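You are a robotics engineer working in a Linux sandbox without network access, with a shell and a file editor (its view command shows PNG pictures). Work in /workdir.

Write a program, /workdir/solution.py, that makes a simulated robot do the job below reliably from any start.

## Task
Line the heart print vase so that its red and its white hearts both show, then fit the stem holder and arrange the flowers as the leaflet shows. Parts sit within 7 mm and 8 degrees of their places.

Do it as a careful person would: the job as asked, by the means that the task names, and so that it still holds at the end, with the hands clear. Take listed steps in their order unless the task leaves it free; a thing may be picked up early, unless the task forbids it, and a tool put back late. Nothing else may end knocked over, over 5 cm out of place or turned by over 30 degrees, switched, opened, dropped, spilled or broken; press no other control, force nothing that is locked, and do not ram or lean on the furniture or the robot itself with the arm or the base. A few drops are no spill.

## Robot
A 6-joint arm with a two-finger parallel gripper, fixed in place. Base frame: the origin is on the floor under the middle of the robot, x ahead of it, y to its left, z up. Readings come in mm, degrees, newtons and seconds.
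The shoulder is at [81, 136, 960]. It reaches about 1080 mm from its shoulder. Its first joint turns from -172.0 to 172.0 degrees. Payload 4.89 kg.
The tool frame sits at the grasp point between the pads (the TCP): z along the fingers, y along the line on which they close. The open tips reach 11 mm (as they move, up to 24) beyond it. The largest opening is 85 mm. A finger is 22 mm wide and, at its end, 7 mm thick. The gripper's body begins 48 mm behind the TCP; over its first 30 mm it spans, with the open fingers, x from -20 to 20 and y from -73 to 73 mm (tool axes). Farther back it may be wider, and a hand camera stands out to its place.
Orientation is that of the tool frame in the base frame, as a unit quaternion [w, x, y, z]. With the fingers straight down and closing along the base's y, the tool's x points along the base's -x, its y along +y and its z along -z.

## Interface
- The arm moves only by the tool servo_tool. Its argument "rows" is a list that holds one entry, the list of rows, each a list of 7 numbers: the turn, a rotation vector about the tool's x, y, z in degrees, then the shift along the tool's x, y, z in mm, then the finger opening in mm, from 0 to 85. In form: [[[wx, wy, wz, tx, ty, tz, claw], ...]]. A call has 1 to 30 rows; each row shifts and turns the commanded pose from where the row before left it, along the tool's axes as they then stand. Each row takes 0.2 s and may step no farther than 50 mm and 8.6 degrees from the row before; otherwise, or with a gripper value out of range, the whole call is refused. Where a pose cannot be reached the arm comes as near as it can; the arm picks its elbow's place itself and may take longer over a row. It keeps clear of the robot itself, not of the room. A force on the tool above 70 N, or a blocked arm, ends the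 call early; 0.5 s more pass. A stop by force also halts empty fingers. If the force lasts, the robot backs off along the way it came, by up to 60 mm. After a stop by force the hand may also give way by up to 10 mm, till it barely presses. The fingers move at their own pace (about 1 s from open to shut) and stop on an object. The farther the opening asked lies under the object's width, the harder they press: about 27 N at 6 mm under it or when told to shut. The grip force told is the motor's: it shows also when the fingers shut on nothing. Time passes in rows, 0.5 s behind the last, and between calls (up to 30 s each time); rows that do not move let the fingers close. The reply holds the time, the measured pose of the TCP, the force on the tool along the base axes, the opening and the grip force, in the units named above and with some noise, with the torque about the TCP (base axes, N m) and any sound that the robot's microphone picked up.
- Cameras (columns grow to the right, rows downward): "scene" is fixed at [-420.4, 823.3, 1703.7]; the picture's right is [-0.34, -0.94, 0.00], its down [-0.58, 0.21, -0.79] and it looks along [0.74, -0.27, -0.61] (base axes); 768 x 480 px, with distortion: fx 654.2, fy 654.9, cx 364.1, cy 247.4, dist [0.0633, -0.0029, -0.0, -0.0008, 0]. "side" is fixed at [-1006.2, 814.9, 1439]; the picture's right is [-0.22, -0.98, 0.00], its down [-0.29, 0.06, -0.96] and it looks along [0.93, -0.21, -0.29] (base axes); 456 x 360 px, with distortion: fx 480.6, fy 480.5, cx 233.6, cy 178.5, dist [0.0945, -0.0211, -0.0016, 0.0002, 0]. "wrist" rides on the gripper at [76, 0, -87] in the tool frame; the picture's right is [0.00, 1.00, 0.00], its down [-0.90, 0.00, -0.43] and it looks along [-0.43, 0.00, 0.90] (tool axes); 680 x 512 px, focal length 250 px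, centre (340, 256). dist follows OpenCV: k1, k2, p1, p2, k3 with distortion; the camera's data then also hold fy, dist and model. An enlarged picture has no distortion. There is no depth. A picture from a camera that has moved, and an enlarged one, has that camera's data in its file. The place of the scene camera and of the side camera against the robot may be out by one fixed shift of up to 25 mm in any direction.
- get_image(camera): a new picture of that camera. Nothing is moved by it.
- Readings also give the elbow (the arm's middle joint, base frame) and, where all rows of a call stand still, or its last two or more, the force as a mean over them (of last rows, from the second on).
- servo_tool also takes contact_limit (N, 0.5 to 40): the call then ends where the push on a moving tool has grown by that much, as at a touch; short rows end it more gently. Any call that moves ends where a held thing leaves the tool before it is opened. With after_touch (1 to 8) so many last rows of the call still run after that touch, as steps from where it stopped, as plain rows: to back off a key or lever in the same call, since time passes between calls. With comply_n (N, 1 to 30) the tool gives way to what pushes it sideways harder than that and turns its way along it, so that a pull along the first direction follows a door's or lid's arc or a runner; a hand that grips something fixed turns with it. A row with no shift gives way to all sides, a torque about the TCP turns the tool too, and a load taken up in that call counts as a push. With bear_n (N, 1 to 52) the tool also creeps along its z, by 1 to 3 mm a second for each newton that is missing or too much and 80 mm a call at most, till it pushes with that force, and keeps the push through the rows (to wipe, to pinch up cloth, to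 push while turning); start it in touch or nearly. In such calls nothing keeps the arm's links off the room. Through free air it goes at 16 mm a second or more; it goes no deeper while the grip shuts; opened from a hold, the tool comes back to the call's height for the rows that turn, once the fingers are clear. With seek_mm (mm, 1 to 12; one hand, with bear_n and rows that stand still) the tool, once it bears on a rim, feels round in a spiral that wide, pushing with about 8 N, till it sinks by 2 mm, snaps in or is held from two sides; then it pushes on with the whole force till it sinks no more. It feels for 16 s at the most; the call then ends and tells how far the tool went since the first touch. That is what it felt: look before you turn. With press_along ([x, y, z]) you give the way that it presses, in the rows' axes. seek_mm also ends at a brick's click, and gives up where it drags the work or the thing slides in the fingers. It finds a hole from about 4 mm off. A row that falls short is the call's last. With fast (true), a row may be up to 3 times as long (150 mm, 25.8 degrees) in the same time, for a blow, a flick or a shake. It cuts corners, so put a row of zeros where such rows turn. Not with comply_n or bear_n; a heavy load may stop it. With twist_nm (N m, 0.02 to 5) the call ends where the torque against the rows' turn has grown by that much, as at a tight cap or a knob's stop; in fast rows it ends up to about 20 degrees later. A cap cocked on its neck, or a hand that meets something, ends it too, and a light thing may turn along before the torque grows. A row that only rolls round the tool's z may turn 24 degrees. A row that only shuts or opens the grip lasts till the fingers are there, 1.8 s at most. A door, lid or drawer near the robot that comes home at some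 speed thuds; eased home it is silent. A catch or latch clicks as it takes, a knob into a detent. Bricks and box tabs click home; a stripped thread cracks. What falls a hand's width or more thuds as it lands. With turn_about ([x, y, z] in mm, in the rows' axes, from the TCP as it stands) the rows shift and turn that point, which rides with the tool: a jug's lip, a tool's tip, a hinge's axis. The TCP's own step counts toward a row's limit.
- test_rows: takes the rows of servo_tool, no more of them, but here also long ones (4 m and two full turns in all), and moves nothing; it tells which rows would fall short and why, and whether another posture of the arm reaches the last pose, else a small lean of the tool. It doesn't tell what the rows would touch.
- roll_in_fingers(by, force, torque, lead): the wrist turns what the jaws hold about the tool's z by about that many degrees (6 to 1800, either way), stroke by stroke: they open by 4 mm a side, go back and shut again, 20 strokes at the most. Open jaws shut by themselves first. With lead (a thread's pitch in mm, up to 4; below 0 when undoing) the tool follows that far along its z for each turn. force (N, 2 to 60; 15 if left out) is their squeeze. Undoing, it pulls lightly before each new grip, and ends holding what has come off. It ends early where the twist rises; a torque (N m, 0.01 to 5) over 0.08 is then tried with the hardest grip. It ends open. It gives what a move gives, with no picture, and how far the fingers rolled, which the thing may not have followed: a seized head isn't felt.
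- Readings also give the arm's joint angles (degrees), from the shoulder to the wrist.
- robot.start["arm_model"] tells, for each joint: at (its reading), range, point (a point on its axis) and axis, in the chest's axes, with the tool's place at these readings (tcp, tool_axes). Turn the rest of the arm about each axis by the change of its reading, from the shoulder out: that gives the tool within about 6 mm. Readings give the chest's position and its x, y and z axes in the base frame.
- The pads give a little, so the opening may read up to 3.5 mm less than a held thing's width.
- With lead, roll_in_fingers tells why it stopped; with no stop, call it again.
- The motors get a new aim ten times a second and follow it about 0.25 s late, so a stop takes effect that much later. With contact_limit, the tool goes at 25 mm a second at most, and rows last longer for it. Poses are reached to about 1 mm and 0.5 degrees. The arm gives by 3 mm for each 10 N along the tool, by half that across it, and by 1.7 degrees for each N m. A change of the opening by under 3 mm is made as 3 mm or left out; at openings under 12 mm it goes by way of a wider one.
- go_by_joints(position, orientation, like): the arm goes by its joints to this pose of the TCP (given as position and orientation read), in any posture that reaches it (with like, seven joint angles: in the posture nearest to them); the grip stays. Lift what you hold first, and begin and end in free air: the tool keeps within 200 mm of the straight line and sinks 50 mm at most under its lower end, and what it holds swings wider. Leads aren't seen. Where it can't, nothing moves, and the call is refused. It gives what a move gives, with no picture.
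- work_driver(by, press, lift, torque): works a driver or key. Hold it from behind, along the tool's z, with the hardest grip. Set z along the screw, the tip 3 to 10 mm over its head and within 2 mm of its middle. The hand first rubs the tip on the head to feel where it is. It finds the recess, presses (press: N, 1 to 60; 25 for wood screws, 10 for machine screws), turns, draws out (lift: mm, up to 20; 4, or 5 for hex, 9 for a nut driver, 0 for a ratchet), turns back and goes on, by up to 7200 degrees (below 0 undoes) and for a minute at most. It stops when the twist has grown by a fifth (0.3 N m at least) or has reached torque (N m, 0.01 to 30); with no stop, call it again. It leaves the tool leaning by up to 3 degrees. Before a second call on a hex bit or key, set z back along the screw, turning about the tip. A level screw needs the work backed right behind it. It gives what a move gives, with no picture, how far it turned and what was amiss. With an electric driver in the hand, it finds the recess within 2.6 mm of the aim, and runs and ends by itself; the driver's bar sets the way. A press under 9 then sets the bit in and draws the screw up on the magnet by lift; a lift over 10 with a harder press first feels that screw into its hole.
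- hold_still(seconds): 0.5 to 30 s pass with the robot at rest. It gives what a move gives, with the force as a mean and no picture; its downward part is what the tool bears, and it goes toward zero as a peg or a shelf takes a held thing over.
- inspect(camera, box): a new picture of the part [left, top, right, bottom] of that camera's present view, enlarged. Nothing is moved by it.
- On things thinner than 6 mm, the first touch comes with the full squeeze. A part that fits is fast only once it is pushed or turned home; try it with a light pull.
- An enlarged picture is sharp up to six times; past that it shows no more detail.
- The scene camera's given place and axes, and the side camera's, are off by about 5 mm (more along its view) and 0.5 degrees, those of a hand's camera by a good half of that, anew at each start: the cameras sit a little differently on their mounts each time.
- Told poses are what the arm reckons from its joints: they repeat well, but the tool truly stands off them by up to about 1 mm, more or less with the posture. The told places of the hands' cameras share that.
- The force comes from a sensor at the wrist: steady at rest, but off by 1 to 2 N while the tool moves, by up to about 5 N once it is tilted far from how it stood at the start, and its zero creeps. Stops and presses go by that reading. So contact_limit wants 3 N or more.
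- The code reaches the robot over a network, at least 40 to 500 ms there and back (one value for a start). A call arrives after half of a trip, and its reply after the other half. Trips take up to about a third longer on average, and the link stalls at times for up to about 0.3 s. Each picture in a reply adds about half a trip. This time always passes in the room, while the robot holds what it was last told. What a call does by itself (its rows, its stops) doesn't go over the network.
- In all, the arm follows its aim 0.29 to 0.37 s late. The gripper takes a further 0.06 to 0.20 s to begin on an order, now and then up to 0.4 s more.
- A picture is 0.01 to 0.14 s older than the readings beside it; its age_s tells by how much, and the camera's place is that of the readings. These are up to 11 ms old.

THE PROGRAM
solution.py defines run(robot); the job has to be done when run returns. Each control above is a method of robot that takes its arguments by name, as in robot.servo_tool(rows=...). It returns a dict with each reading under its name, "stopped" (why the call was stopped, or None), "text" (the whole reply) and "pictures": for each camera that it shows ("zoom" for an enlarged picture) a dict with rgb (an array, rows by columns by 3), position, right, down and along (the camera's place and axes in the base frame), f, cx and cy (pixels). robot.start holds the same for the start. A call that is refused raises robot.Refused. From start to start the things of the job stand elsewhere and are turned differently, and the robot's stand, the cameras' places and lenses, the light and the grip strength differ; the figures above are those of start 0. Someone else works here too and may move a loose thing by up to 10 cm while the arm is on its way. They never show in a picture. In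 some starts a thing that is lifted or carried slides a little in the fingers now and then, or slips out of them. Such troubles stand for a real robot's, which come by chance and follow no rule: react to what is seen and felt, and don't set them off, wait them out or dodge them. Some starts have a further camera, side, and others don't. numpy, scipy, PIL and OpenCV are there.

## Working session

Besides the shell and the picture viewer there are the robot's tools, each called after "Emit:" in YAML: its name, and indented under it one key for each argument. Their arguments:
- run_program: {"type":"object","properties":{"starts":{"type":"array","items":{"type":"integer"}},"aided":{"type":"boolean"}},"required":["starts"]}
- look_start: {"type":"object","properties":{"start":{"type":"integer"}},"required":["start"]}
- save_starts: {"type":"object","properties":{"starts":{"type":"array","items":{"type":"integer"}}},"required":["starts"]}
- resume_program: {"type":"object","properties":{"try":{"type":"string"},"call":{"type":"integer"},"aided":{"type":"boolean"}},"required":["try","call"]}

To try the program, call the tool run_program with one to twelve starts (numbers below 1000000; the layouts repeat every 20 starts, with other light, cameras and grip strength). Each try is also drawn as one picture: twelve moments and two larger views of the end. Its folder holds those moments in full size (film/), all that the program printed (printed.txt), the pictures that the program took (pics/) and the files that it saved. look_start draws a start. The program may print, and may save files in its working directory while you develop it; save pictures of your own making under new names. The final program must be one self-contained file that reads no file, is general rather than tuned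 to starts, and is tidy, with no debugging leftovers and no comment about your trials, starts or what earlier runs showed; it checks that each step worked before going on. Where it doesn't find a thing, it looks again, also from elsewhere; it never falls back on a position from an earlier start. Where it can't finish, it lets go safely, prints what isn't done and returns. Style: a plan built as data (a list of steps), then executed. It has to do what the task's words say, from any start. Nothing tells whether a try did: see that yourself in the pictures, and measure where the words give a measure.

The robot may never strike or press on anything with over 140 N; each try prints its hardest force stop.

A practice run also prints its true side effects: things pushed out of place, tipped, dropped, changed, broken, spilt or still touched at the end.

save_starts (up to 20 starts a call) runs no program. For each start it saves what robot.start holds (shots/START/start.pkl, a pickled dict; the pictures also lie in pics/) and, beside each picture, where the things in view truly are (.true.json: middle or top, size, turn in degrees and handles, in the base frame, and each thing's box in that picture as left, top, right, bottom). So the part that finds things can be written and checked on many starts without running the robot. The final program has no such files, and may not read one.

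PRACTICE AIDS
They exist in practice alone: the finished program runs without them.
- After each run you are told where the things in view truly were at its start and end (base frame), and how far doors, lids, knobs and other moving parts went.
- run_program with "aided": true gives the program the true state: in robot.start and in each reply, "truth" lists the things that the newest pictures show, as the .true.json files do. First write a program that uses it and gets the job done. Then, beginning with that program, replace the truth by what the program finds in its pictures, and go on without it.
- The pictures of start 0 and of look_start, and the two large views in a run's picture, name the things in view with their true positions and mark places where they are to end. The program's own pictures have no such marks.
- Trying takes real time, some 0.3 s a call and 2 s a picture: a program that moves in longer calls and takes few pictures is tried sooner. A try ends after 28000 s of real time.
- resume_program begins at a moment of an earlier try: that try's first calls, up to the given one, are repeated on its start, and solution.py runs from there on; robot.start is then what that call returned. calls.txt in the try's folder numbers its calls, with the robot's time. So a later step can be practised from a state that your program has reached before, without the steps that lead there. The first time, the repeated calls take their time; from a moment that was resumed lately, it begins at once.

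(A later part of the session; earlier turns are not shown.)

Emit:
run_program:
  starts: [94,95,96,97,98,99,100,101,102,103,104,105]

```text
start 94: the program ran to its end; ended at 439 s after 261 calls; force stops 0; side effects: none; picture: runs/043_start94/film.png
truly, at the start (base frame, mm): heart print vase middle [498.0, 699.0, 833.0], turned 32.0 degrees; pink card liner middle [396.0, 812.0, 831.0], turned -45.0 degrees; stem holder middle [322.0, 736.0, 796.0], turned -45.0 degrees; heart pick middle [709.0, 535.0, 864.0], turned -50.0 degrees; red rose middle [659.0, 594.0, 847.0], turned -50.0 degrees; white rosebud middle [564.0, 514.0, 831.0], turned -51.0 degrees; red rose middle [755.0, 478.0, 847.0], turned -50.0 degrees; pink rosebud middle [611.0, 457.0, 831.0], turned -50.0 degrees; red rose middle [612.0, 555.0, 848.0], turned -51.0 degrees; white rosebud middle [659.0, 400.0, 831.0], turned -50.0 degrees; red rose middle [706.0, 438.0, 848.0], turned -51.0 degrees; pink rosebud middle [658.0, 496.0, 831.0], turned -51.0 degrees
truly, at the end (base frame, mm): heart print vase middle [498.0, 699.0, 833.0], turned 32.0 degrees; pink card liner middle [499.0, 699.0, 836.0], turned -46.0 degrees; stem holder middle [498.0, 698.0, 903.0], turned -34.0 degrees; heart pick middle [499.0, 696.0, 994.0], turned -34.0 degrees; red rose middle [461.0, 722.0, 960.0], turned -79.0 degrees; white rosebud middle [536.0, 704.0, 944.0], turned 51.0 degrees; red rose middle [474.0, 662.0, 960.0], turned -80.0 degrees; pink rosebud middle [492.0, 736.0, 944.0], turned -90.0 degrees; red rose middle [522.0, 736.0, 960.0], turned -20.0 degrees; white rosebud middle [461.0, 692.0, 944.0], turned -50.0 degrees; red rose middle [534.0, 672.0, 960.0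], turned 17.0 degrees; pink rosebud middle [505.0, 661.0, 944.0], turned 35.0 degrees
truly, parts that move: butterfly box flap turns from 0 (shut) to 95 (open) degrees: -0 at the start, -0 to -0 on the way, -0 at the end
All done.

start 95: the program ran to its end; ended at 455 s after 259 calls; force stops 0; side effects: none; picture: runs/043_start95/film.png
truly, at the start (base frame, mm): heart print vase middle [528.0, 676.0, 833.0], turned 13.0 degrees; pink card liner middle [404.0, 817.0, 831.0], turned -41.0 degrees; stem holder middle [335.0, 737.0, 796.0], turned -41.0 degrees; heart pick middle [683.0, 544.0, 864.0], turned -44.0 degrees; red rose middle [628.0, 596.0, 847.0], turned -44.0 degrees; white rosebud middle [543.0, 506.0, 831.0], turned -44.0 degrees; red rose middle [736.0, 492.0, 847.0], turned -44.0 degrees; pink rosebud middle [596.0, 455.0, 831.0], turned -44.0 degrees; red rose middle [585.0, 552.0, 848.0], turned -44.0 degrees; white rosebud middle [650.0, 403.0, 831.0], turned -44.0 degrees; red rose middle [692.0, 446.0, 848.0], turned -44.0 degrees; pink rosebud middle [638.0, 499.0, 831.0], turned -44.0 degrees; stem block middle [639.0, 499.0, 780.0], turned -44.0 degrees
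truly, at the end (base frame, mm): heart print vase middle [528.0, 676.0, 833.0], turned 13.0 degrees; pink card liner middle [528.0, 676.0, 836.0], turned -49.0 degrees; stem holder middle [529.0, 676.0, 903.0], turned -38.0 degrees; heart pick middle [528.0, 679.0, 994.0], turned -38.0 degrees; red rose middle [493.0, 702.0, 960.0], turned -132.0 degrees; white rosebud middle [567.0, 679.0, 944.0], turned 52.0 degrees; red rose middle [501.0, 642.0, 960.0], turned -76.0 degrees; pink rosebud middle [524.0, 714.0, 944.0], turned -99.0 degrees; red rose middle [556.0, 710.0, 960.0], turned -46.0 degrees; white rosebud middle [491.0, 671.0, 944.0], turned -49.0 degrees; red rose middle [562.0, 648.0, 960.0], turned -3.0 degrees; pink rosebud middle [533.0, 638.0, 944.0], turned 34.0 degrees
truly, parts that move: butterfly box flap turns from 0 (shut) to 95 (open) degrees: -0 at the start, -0 to -0 on the way, -0 at the end
All done.

start 96: the program ran to its end; ended at 434 s after 268 calls; force stops 0; side effects: none; picture: runs/043_start96/film.png
truly, at the start (base frame, mm): heart print vase middle [503.0, 707.0, 833.0], turned 46.0 degrees; pink card liner middle [414.0, 843.0, 831.0], turned -39.0 degrees; stem holder middle [347.0, 761.0, 796.0], turned -39.0 degrees; heart pick middle [689.0, 533.0, 864.0], turned -41.0 degrees; red rose middle [631.0, 583.0, 847.0], turned -41.0 degrees; white rosebud middle [550.0, 489.0, 831.0], turned -41.0 degrees; red rose middle [744.0, 484.0, 847.0], turned -41.0 degrees; pink rosebud middle [605.0, 441.0, 831.0], turned -41.0 degrees; red rose middle [591.0, 538.0, 848.0], turned -41.0 degrees; white rosebud middle [662.0, 391.0, 831.0], turned -41.0 degrees; red rose middle [702.0, 436.0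, 848.0], turned -41.0 degrees; pink rosebud middle [646.0, 486.0, 831.0], turned -41.0 degrees
truly, at the end (base frame, mm): heart print vase middle [503.0, 707.0, 833.0], turned 46.0 degrees; pink card liner middle [504.0, 706.0, 836.0], turned -35.0 degrees; stem holder middle [503.0, 706.0, 903.0], turned -35.0 degrees; heart pick middle [501.0, 706.0, 994.0], turned -35.0 degrees; red rose middle [467.0, 730.0, 960.0], turned -84.0 degrees; white rosebud middle [541.0, 712.0, 944.0], turned 47.0 degrees; red rose middle [478.0, 670.0, 960.0], turned 40.0 degrees; pink rosebud middle [498.0, 744.0, 944.0], turned -95.0 degrees; red rose middle [527.0, 743.0, 960.0], turned -20.0 degrees; white rosebud middle [466.0, 698.0, 944.0], turned -49.0 degrees; red rose middle [538.0, 679.0, 960.0], turned 29.0 degrees; pink rosebud middle [509.0, 668.0, 944.0], turned 26.0 degrees
truly, parts that move: butterfly box flap turns from 0 (shut) to 95 (open) degrees: -0 at the start, -0 to -0 on the way, -0 at the end
All done.

start 97: the program ran to its end; ended at 391 s after 265 calls; force stops 0; side effects: none; picture: runs/043_start97/film.png
truly, at the start (base frame, mm): heart print vase middle [479.0, 688.0, 833.0], turned 24.0 degrees; pink card liner middle [377.0, 841.0, 831.0], turned -58.0 degrees; stem holder middle [287.0, 785.0, 796.0], turned -58.0 degrees; heart pick middle [699.0, 544.0, 864.0], turned -50.0 degrees; red rose middle [649.0, 602.0, 847.0], turned -50.0 degrees; white rosebud middle [555.0, 522.0, 831.0], turned -50.0 degrees; red rose middle [746.0, 487.0, 847.0], turned -50.0 degrees; pink rosebud middle [603.0, 465.0, 830.0], turned -50.0 degrees; red rose middle [602.0, 564.0, 848.0], turned -50.0 degrees; white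 rosebud middle [651.0, 408.0, 830.0], turned -50.0 degrees; red rose middle [697.0, 447.0, 848.0], turned -50.0 degrees; pink rosebud middle [649.0, 505.0, 831.0], turned -50.0 degrees
truly, at the end (base frame, mm): heart print vase middle [479.0, 688.0, 833.0], turned 24.0 degrees; pink card liner middle [478.0, 689.0, 835.0], turned -58.0 degrees; stem holder middle [479.0, 689.0, 903.0], turned -36.0 degrees; heart pick middle [481.0, 689.0, 994.0], turned -36.0 degrees; red rose middle [442.0, 714.0, 960.0], turned -82.0 degrees; white rosebud middle [517.0, 694.0, 944.0], turned 54.0 degrees; red rose middle [454.0, 653.0, 960.0], turned 15.0 degrees; pink rosebud middle [471.0, 727.0, 944.0], turned -120.0 degrees; red rose middle [503.0, 726.0, 960.0], turned -20.0 degrees; white rosebud middle [441.0, 682.0, 944.0], turned -48.0 degrees; red rose middle [513.0, 663.0, 960.0], turned 9.0 degrees; pink rosebud middle [484.0, 651.0, 944.0], turned 27.0 degrees
truly, parts that move: butterfly box flap turns from 0 (shut) to 95 (open) degrees: -0 at the start, -0 to -0 on the way, -0 at the end
All done.

start 98: the program ran to its end; ended at 413 s after 302 calls; force stops 0; side effects: none; picture: runs/043_start98/film.png
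truly, at the start (base frame, mm): heart print vase middle [520.0, 639.0, 833.0], turned 44.0 degrees; pink card liner middle [402.0, 823.0, 831.0], turned -41.0 degrees; stem holder middle [332.0, 742.0, 796.0], turned -41.0 degrees; heart pick middle [693.0, 559.0, 864.0], turned -44.0 degrees; red rose middle [637.0, 612.0, 847.0], turned -44.0 degrees; white rosebud middle [551.0, 522.0, 831.0], turned -45.0 degrees; red rose middle [745.0, 507.0, 847.0], turned -44.0 degrees; pink rosebud middle [604.0, 471.0, 831.0], turned -44.0 degrees; red rose middle [595.0, 568.0, 848.0], turned -45.0 degrees; white rosebud middle [657.0, 419.0, 831.0], turned -44.0 degrees; red rose middle [700.0, 461.0, 848.0], turned -45.0 degrees; pink rosebud middle [647.0, 514.0, 831.0], turned -45.0 degrees
truly, at the end (base frame, mm): heart print vase middle [520.0, 639.0, 833.0], turned 44.0 degrees; pink card liner middle [521.0, 638.0, 836.0], turned -74.0 degrees; stem holder middle [520.0, 638.0, 903.0], turned -40.0 degrees; heart pick middle [518.0, 637.0, 994.0], turned -40.0 degrees; red rose middle [488.0, 667.0, 960.0], turned -119.0 degrees; white rosebud middle [559.0, 641.0, 944.0], turned 44.0 degrees; red rose middle [494.0, 604.0, 960.0], turned 21.0 degrees; pink rosebud middle [517.0, 677.0, 944.0], turned -100.0 degrees; red rose middle [549.0, 672.0, 960.0], turned -103.0 degrees; white rosebud middle [482.0, 634.0, 944.0], turned -41.0 degrees; red rose middle [553.0, 609.0, 960.0], turned 7.0 degrees; pink rosebud middle [523.0, 600.0, 944.0], turned 20.0 degrees
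truly, parts that move: butterfly box flap turns from 0 (shut) to 95 (open) degrees: -0 at the start, -0 to -0 on the way, -0 at the end
Trying to line the vase with the pink liner: the pink liner is not where it was.
All done.

start 99: the program ran to its end; ended at 375 s after 264 calls; force stops 0; side effects: none; picture: runs/043_start99/film.png
truly, at the start (base frame, mm): heart print vase middle [503.0, 702.0, 833.0], turned 71.0 degrees; pink card liner middle [422.0, 839.0, 831.0], turned -44.0 degrees; stem holder middle [349.0, 762.0, 796.0], turned -44.0 degrees; heart pick middle [680.0, 538.0, 864.0], turned -42.0 degrees; red rose middle [622.0, 588.0, 847.0], turned -42.0 degrees; white rosebud middle [541.0, 494.0, 831.0], turned -42.0 degrees; red rose middle [735.0, 488.0, 847.0], turned -42.0 degrees; pink rosebud middle [596.0, 446.0, 831.0], turned -42.0 degrees; red rose middle [582.0, 542.0, 848.0], turned -42.0 degrees; white rosebud middle [652.0, 396.0, 831.0], turned -42.0 degrees; red rose middle [693.0, 441.0, 848.0], turned -42.0 degrees; pink rosebud middle [636.0, 491.0, 831.0], turned -42.0 degrees
truly, at the end (base frame, mm): heart print vase middle [503.0, 702.0, 833.0], turned 71.0 degrees; pink card liner middle [503.0, 701.0, 836.0], turned -41.0 degrees; stem holder middle [504.0, 702.0, 903.0], turned -34.0 degrees; heart pick middle [501.0, 702.0, 994.0], turned -34.0 degrees; red rose middle [468.0, 726.0, 960.0], turned -71.0 degrees; white rosebud middle [542.0, 707.0, 944.0], turned 57.0 degrees; red rose middle [479.0, 666.0, 960.0], turned -66.0 degrees; pink rosebud middle [497.0, 739.0, 944.0], turned -82.0 degrees; red rose middle [529.0, 738.0, 960.0], turned -12.0 degrees; white rosebud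 middle [466.0, 696.0, 944.0], turned -66.0 degrees; red rose middle [539.0, 676.0, 960.0], turned 16.0 degrees; pink rosebud middle [511.0, 664.0, 944.0], turned 35.0 degrees
truly, parts that move: butterfly box flap turns from 0 (shut) to 95 (open) degrees: -0 at the start, -0 to -0 on the way, -0 at the end
All done.

start 100: the program ran to its end; ended at 354 s after 248 calls; force stops 0; side effects: none; picture: runs/043_start100/film.png
truly, at the start (base frame, mm): heart print vase middle [543.0, 657.0, 833.0], turned 38.0 degrees; pink card liner middle [411.0, 837.0, 831.0], turned -41.0 degrees; stem holder middle [341.0, 757.0, 796.0], turned -41.0 degrees; heart pick middle [683.0, 542.0, 864.0], turned -40.0 degrees; red rose middle [624.0, 590.0, 847.0], turned -40.0 degrees; white rosebud middle [545.0, 494.0, 831.0], turned -40.0 degrees; red rose middle [740.0, 494.0, 847.0], turned -40.0 degrees; pink rosebud middle [602.0, 447.0, 831.0], turned -40.0 degrees; red rose middle [585.0, 543.0, 848.0], turned -40.0 degrees; white rosebud middle [660.0, 399.0, 831.0], turned -40.0 degrees; red rose middle [699.0, 446.0, 848.0], turned -40.0 degrees; pink rosebud middle [641.0, 494.0, 831.0], turned -40.0 degrees
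truly, at the end (base frame, mm): heart print vase middle [543.0, 657.0, 833.0], turned 38.0 degrees; pink card liner middle [543.0, 657.0, 835.0], turned -40.0 degrees; stem holder middle [543.0, 656.0, 903.0], turned -39.0 degrees; heart pick middle [543.0, 654.0, 994.0], turned -39.0 degrees; red rose middle [508.0, 682.0, 960.0], turned -134.0 degrees; white rosebud middle [581.0, 659.0, 944.0], turned 47.0 degrees; red rose middle [515.0, 623.0, 960.0], turned 29.0 degrees; pink rosebud middle [539.0, 695.0, 944.0], turned -100.0 degrees; red rose middle [570.0, 691.0, 960.0], turned -28.0 degrees; white rosebud middle [505.0, 652.0, 944.0], turned -55.0 degrees; red rose middle [575.0, 628.0, 960.0], turned 30.0 degrees; pink rosebud middle [546.0, 618.0, 944.0], turned 27.0 degrees
truly, parts that move: butterfly box flap turns from 0 (shut) to 95 (open) degrees: -0 at the start, -0 to -0 on the way, -0 at the end
All done.

start 101: the program ran to its end; ended at 435 s after 269 calls; force stops 0; side effects: none; picture: runs/043_start101/film.png
truly, at the start (base frame, mm): heart print vase middle [534.0, 692.0, 833.0], turned 30.0 degrees; pink card liner middle [403.0, 818.0, 831.0], turned -45.0 degrees; stem holder middle [329.0, 743.0, 796.0], turned -45.0 degrees; heart pick middle [709.0, 531.0, 864.0], turned -60.0 degrees; red rose middle [670.0, 597.0, 848.0], turned -60.0 degrees; white rosebud middle [563.0, 533.0, 831.0], turned -60.0 degrees; red rose middle [745.0, 466.0, 848.0], turned -60.0 degrees; pink rosebud middle [600.0, 470.0, 831.0], turned -60.0 degrees; red rose middle [617.0, 566.0, 848.0], turned -60.0 degrees; white rosebud middle [638.0, 405.0, 831.0], turned -60.0 degrees; red rose middle [691.0, 435.0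, 848.0], turned -60.0 degrees; pink rosebud middle [653.0, 500.0, 831.0], turned -60.0 degrees
truly, at the end (base frame, mm): heart print vase middle [534.0, 692.0, 833.0], turned 30.0 degrees; pink card liner middle [533.0, 692.0, 836.0], turned -48.0 degrees; stem holder middle [534.0, 692.0, 903.0], turned -38.0 degrees; heart pick middle [533.0, 695.0, 994.0], turned -38.0 degrees; red rose middle [508.0, 657.0, 960.0], turned -23.0 degrees; white rosebud middle [496.0, 687.0, 944.0], turned -51.0 degrees; red rose middle [499.0, 718.0, 960.0], turned -88.0 degrees; pink rosebud middle [530.0, 730.0, 944.0], turned -109.0 degrees; red rose middle [569.0, 667.0, 960.0], turned -29.0 degrees; white rosebud middle [572.0, 696.0, 944.0], turned 49.0 degrees; red rose middle [560.0, 727.0, 960.0], turned -52.0 degrees; pink rosebud middle [538.0, 654.0, 944.0], turned -98.0 degrees
truly, parts that move: butterfly box flap turns from 0 (shut) to 95 (open) degrees: -0 at the start, -0 to -0 on the way, -0 at the end; easel strut turns from 0 (shut) to 45 (open) degrees: 45.2 at the start, 45.2 to 45.2 on the way, 45.2 at the end
All done.

start 102: the program ran to its end; ended at 369 s after 263 calls; force stops 0; side effects: none; picture: runs/043_start102/film.png
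truly, at the start (base frame, mm): heart print vase middle [485.0, 709.0, 833.0], turned 29.0 degrees; pink card liner middle [396.0, 821.0, 831.0], turned -42.0 degrees; stem holder middle [325.0, 742.0, 796.0], turned -42.0 degrees; heart pick middle [707.0, 539.0, 864.0], turned -48.0 degrees; red rose middle [655.0, 595.0, 847.0], turned -48.0 degrees; white rosebud middle [564.0, 511.0, 831.0], turned -48.0 degrees; red rose middle [756.0, 484.0, 847.0], turned -48.0 degrees; pink rosebud middle [613.0, 457.0, 831.0], turned -48.0 degrees; red rose middle [609.0, 554.0, 848.0], turned -48.0 degrees; white rosebud middle [663.0, 401.0, 831.0], turned -48.0 degrees; red rose middle [709.0, 441.0, 848.0], turned -48.0 degrees; pink rosebud middle [658.0, 497.0, 831.0], turned -48.0 degrees
truly, at the end (base frame, mm): heart print vase middle [485.0, 709.0, 833.0], turned 29.0 degrees; pink card liner middle [485.0, 709.0, 836.0], turned -41.0 degrees; stem holder middle [486.0, 709.0, 903.0], turned -35.0 degrees; heart pick middle [487.0, 707.0, 994.0], turned -32.0 degrees; red rose middle [449.0, 733.0, 960.0], turned -81.0 degrees; white rosebud middle [524.0, 715.0, 944.0], turned 52.0 degrees; red rose middle [462.0, 673.0, 960.0], turned 21.0 degrees; pink rosebud middle [479.0, 747.0, 944.0], turned -88.0 degrees; red rose middle [511.0, 745.0, 960.0], turned -45.0 degrees; white rosebud middle [448.0, 703.0, 944.0], turned -46.0 degrees; red rose middle [521.0, 683.0, 960.0], turned 20.0 degrees; pink rosebud middle [492.0, 672.0, 944.0], turned 33.0 degrees
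truly, parts that move: butterfly box flap turns from 0 (shut) to 95 (open) degrees: -0 at the start, -0 to -0 on the way, -0 at the end; easel strut turns from 0 (shut) to 45 (open) degrees: 45.2 at the start, 45.2 to 45.2 on the way, 45.2 at the end
All done.

start 103: the program ran to its end; ended at 411 s after 246 calls; force stops 0; side effects: none; picture: runs/043_start103/film.png
truly, at the start (base frame, mm): heart print vase middle [560.0, 692.0, 833.0], turned 44.0 degrees; pink card liner middle [424.0, 788.0, 831.0], turned -49.0 degrees; stem holder middle [343.0, 719.0, 796.0], turned -49.0 degrees; heart pick middle [679.0, 545.0, 864.0], turned -46.0 degrees; red rose middle [625.0, 599.0, 847.0], turned -46.0 degrees; white rosebud middle [537.0, 512.0, 831.0], turned -46.0 degrees; red rose middle [730.0, 492.0, 847.0], turned -46.0 degrees; pink rosebud middle [589.0, 459.0, 830.0], turned -46.0 degrees; red rose middle [581.0, 557.0, 848.0], turned -46.0 degrees; white rosebud middle [641.0, 405.0, 831.0], turned -46.0 degrees; red rose middle [685.0, 447.0, 848.0], turned -46.0 degrees; pink rosebud middle [632.0, 502.0, 831.0], turned -46.0 degrees
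truly, at the end (base frame, mm): heart print vase middle [560.0, 692.0, 833.0], turned 44.0 degrees; pink card liner middle [560.0, 692.0, 836.0], turned -50.0 degrees; stem holder middle [561.0, 692.0, 903.0], turned -39.0 degrees; heart pick middle [558.0, 692.0, 994.0], turned -39.0 degrees; red rose middle [526.0, 718.0, 960.0], turned -132.0 degrees; white rosebud middle [599.0, 695.0, 944.0], turned 24.0 degrees; red rose middle [535.0, 657.0, 960.0], turned 20.0 degrees; pink rosebud middle [557.0, 730.0, 944.0], turned -99.0 degrees; red rose middle [588.0, 726.0, 960.0], turned -39.0 degrees; white rosebud middle [523.0, 688.0, 944.0], turned -49.0 degrees; red rose middle [595.0, 664.0, 960.0], turned -7.0 degrees; pink rosebud middle [565.0, 654.0, 944.0], turned 28.0 degrees
truly, parts that move: butterfly box flap turns from 0 (shut) to 95 (open) degrees: -0 at the start, -0 to -0 on the way, -0 at the end
All done.

start 104: the program ran to its end; ended at 386 s after 260 calls; force stops 0; side effects: none; picture: runs/043_start104/film.png
truly, at the start (base frame, mm): heart print vase middle [479.0, 668.0, 833.0], turned 56.0 degrees; pink card liner middle [383.0, 839.0, 831.0], turned -44.0 degrees; stem holder middle [309.0, 763.0, 796.0], turned -44.0 degrees; heart pick middle [704.0, 527.0, 864.0], turned -54.0 degrees; red rose middle [658.0, 588.0, 847.0], turned -54.0 degrees; white rosebud middle [559.0, 514.0, 831.0], turned -54.0 degrees; red rose middle [747.0, 467.0, 847.0], turned -54.0 degrees; pink rosebud middle [603.0, 454.0, 830.0], turned -54.0 degrees; red rose middle [609.0, 552.0, 848.0], turned -54.0 degrees; white rosebud middle [647.0, 393.0, 830.0], turned -54.0 degrees; red rose middle [696.0, 430.0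, 848.0], turned -54.0 degrees; pink rosebud middle [652.0, 491.0, 831.0], turned -54.0 degrees; stem block middle [653.0, 491.0, 780.0], turned -54.0 degrees
truly, at the end (base frame, mm): heart print vase middle [479.0, 668.0, 833.0], turned 56.0 degrees; pink card liner middle [478.0, 668.0, 836.0], turned -50.0 degrees; stem holder middle [479.0, 667.0, 903.0], turned -36.0 degrees; heart pick middle [477.0, 668.0, 994.0], turned -35.0 degrees; red rose middle [451.0, 632.0, 960.0], turned -79.0 degrees; white rosebud middle [441.0, 660.0, 944.0], turned -53.0 degrees; red rose middle [442.0, 691.0, 960.0], turned -84.0 degrees; pink rosebud middle [471.0, 705.0, 944.0], turned -127.0 degrees; red rose middle [513.0, 640.0, 960.0], turned 9.0 degrees; white rosebud middle [516.0, 673.0, 944.0], turned 49.0 degrees; red rose middle [503.0, 703.0, 960.0], turned -14.0 degrees; pink rosebud middle [484.0, 629.0, 944.0], turned -88.0 degrees
truly, parts that move: butterfly box flap turns from 0 (shut) to 95 (open) degrees: -0 at the start, -0 to -0 on the way, -0 at the end
All done.

start 105: the program ran to its end; ended at 483 s after 263 calls; force stops 0; side effects: none; picture: runs/043_start105/film.png
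truly, at the start (base frame, mm): heart print vase middle [532.0, 653.0, 833.0], turned 39.0 degrees; pink card liner middle [416.0, 849.0, 831.0], turned -38.0 degrees; stem holder middle [350.0, 766.0, 796.0], turned -38.0 degrees; heart pick middle [703.0, 546.0, 864.0], turned -40.0 degrees; red rose middle [644.0, 595.0, 847.0], turned -40.0 degrees; white rosebud middle [565.0, 499.0, 831.0], turned -40.0 degrees; red rose middle [759.0, 498.0, 847.0], turned -40.0 degrees; pink rosebud middle [622.0, 451.0, 830.0], turned -40.0 degrees; red rose middle [605.0, 548.0, 848.0], turned -40.0 degrees; white rosebud middle [679.0, 404.0, 831.0], turned -40.0 degrees; red rose middle [718.0, 449.0, 848.0], turned -40.0 degrees; pink rosebud middle [661.0, 498.0, 831.0], turned -40.0 degrees
truly, at the end (base frame, mm): heart print vase middle [532.0, 653.0, 833.0], turned 39.0 degrees; pink card liner middle [532.0, 653.0, 836.0], turned -43.0 degrees; stem holder middle [532.0, 653.0, 903.0], turned -38.0 degrees; heart pick middle [529.0, 653.0, 994.0], turned -35.0 degrees; red rose middle [496.0, 679.0, 960.0], turned -142.0 degrees; white rosebud middle [570.0, 659.0, 944.0], turned 45.0 degrees; red rose middle [504.0, 620.0, 960.0], turned -66.0 degrees; pink rosebud middle [527.0, 691.0, 944.0], turned -99.0 degrees; red rose middle [559.0, 687.0, 960.0], turned -88.0 degrees; white rosebud middle [494.0, 649.0, 944.0], turned -54.0 degrees; red rose middle [566.0, 626.0, 960.0], turned 1.0 degrees; pink rosebud middle [535.0, 615.0, 944.0], turned 22.0 degrees
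truly, parts that move: butterfly box flap turns from 0 (shut) to 95 (open) degrees: -0 at the start, -0 to -0 on the way, -0 at the end; easel strut turns from 0 (shut) to 45 (open) degrees: 45.2 at the start, 45.2 to 45.2 on the way, 45.2 at the end
All done.
```

```bash
cd /workdir && ls runs/043_start98; cat > /tmp/check.py <<'E'
import numpy as np
# vase xy, liner xyz, holder xyz yaw, heart xyz yaw, reds, whites, pinks (from the run's reply)
D={
94:((498,699),(499,699,836),(498,698,903,-34),(499,696,994,-34),[(461,722),(474,662),(522,736),(534,672)],[(536,704),(461,692)],[(492,736),(505,661)]),
95:((528,676),(528,676,836),(529,676,903,-38),(528,679,994,-38),[(493,702),(501,642),(556,710),(562,648)],[(567,679),(491,671)],[(524,714),(533,638)]),
96:((503,707),(504,706,836),(503,706,903,-35),(501,706,994,-35),[(467,730),(478,670),(527,743),(538,679)],[(541,712),(466,698)],[(498,744),(509,668)]),
97:((479,688),(478,689,835),(479,689,903,-36),(481,689,994,-36),[(442,714),(454,653),(503,726),(513,663)],[(517,694),(441,682)],[(471,727),(484,651)]),
98:((520,639),(521,638,836),(520,638,903,-40),(518,637,994,-40),[(488,667),(494,604),(549,672),(553,609)],[(559,641),(482,634)],[(517,677),(523,600)]),
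99:((503,702),(503,701,836),(504,702,903,-34),(501,702,994,-34),[(468,726),(479,666),(529,738),(539,676)],[(542,707),(466,696)],[(497,739),(511,664)]),
100:((543,657),(543,657,835),(543,656,903,-39),(543,654,994,-39),[(508,682),(515,623),(570,691),(575,628)],[(581,659),(505,652)],[(539,695),(546,618)]),
101:((534,692),(533,692,836),(534,692,903,-38),(533,695,994,-38),[(508,657),(499,718),(569,667),(560,727)],[(496,687),(572,696)],[(530,730),(538,654)]),
102:((485,709),(485,709,836),(486,709,903,-35),(487,707,994,-32),[(449,733),(462,673),(511,745),(521,683)],[(524,715),(448,703)],[(479,747),(492,672)]),
103:((560,692),(560,692,836),(561,692,903,-39),(558,692,994,-39),[(526,718),(535,657),(588,726),(595,664)],[(599,695),(523,688)],[(557,730),(565,654)]),
104:((479,668),(478,668,836),(479,667,903,-36),(477,668,994,-35),[(451,632),(442,691),(513,640),(503,703)],[(441,660),(516,673)],[(471,705),(484,629)]),
105:((532,653),(532,653,836),(532,653,903,-38),(529,653,994,-35),[(496,679),(504,620),(559,687),(566,626)],[(570,659),(494,649)],[(527,691),(535,615)])}
s=np.sin(np.radians(18))
for k,(v,l,h,p,R,W,P) in D.items():
    c=np.array(h[:2]); worst=0
    for pts,angs,L in((R,(0,90,180,270),169),(W,(45,225),135),(P,(135,315),135)):
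        r=26.3+(L/2-33)*s
        for a in angs:
            q=c+r*np.array([np.cos(np.radians(h[3]+a)),np.sin(np.radians(h[3]+a))])
            worst=max(worst,min(np.linalg.norm(q-x) for x in np.array(pts)))
    print(k,'liner %.1f holder %.1f heart %.1f mm %d deg, worst flower %.1f mm'%(np.linalg.norm(np.subtract(l[:2],v)),np.linalg.norm(c-v),np.linalg.norm(c-p[:2]),p[3]-h[3],worst))
E
python3 /tmp/check.py
```

```text
calls.txt
film
film.png
pics
printed.txt
solution.py
94 liner 1.0 holder 1.0 heart 2.2 mm 0 deg, worst flower 3.0 mm
95 liner 0.0 holder 1.0 heart 3.2 mm 0 deg, worst flower 2.7 mm
96 liner 1.4 holder 1.0 heart 2.0 mm 0 deg, worst flower 2.8 mm
97 liner 1.4 holder 1.0 heart 2.0 mm 0 deg, worst flower 3.0 mm
98 liner 1.4 holder 1.0 heart 2.2 mm 0 deg, worst flower 2.5 mm
99 liner 1.0 holder 1.0 heart 3.0 mm 0 deg, worst flower 2.7 mm
100 liner 0.0 holder 1.0 heart 2.0 mm 0 deg, worst flower 2.3 mm
101 liner 1.0 holder 0.0 heart 3.2 mm 0 deg, worst flower 2.0 mm
102 liner 0.0 holder 1.0 heart 2.2 mm 3 deg, worst flower 2.4 mm
103 liner 0.0 holder 1.0 heart 3.0 mm 0 deg, worst flower 2.3 mm
104 liner 1.0 holder 1.0 heart 2.2 mm 1 deg, worst flower 3.3 mm
105 liner 0.0 holder 0.0 heart 3.0 mm 3 deg, worst flower 2.7 mm
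```

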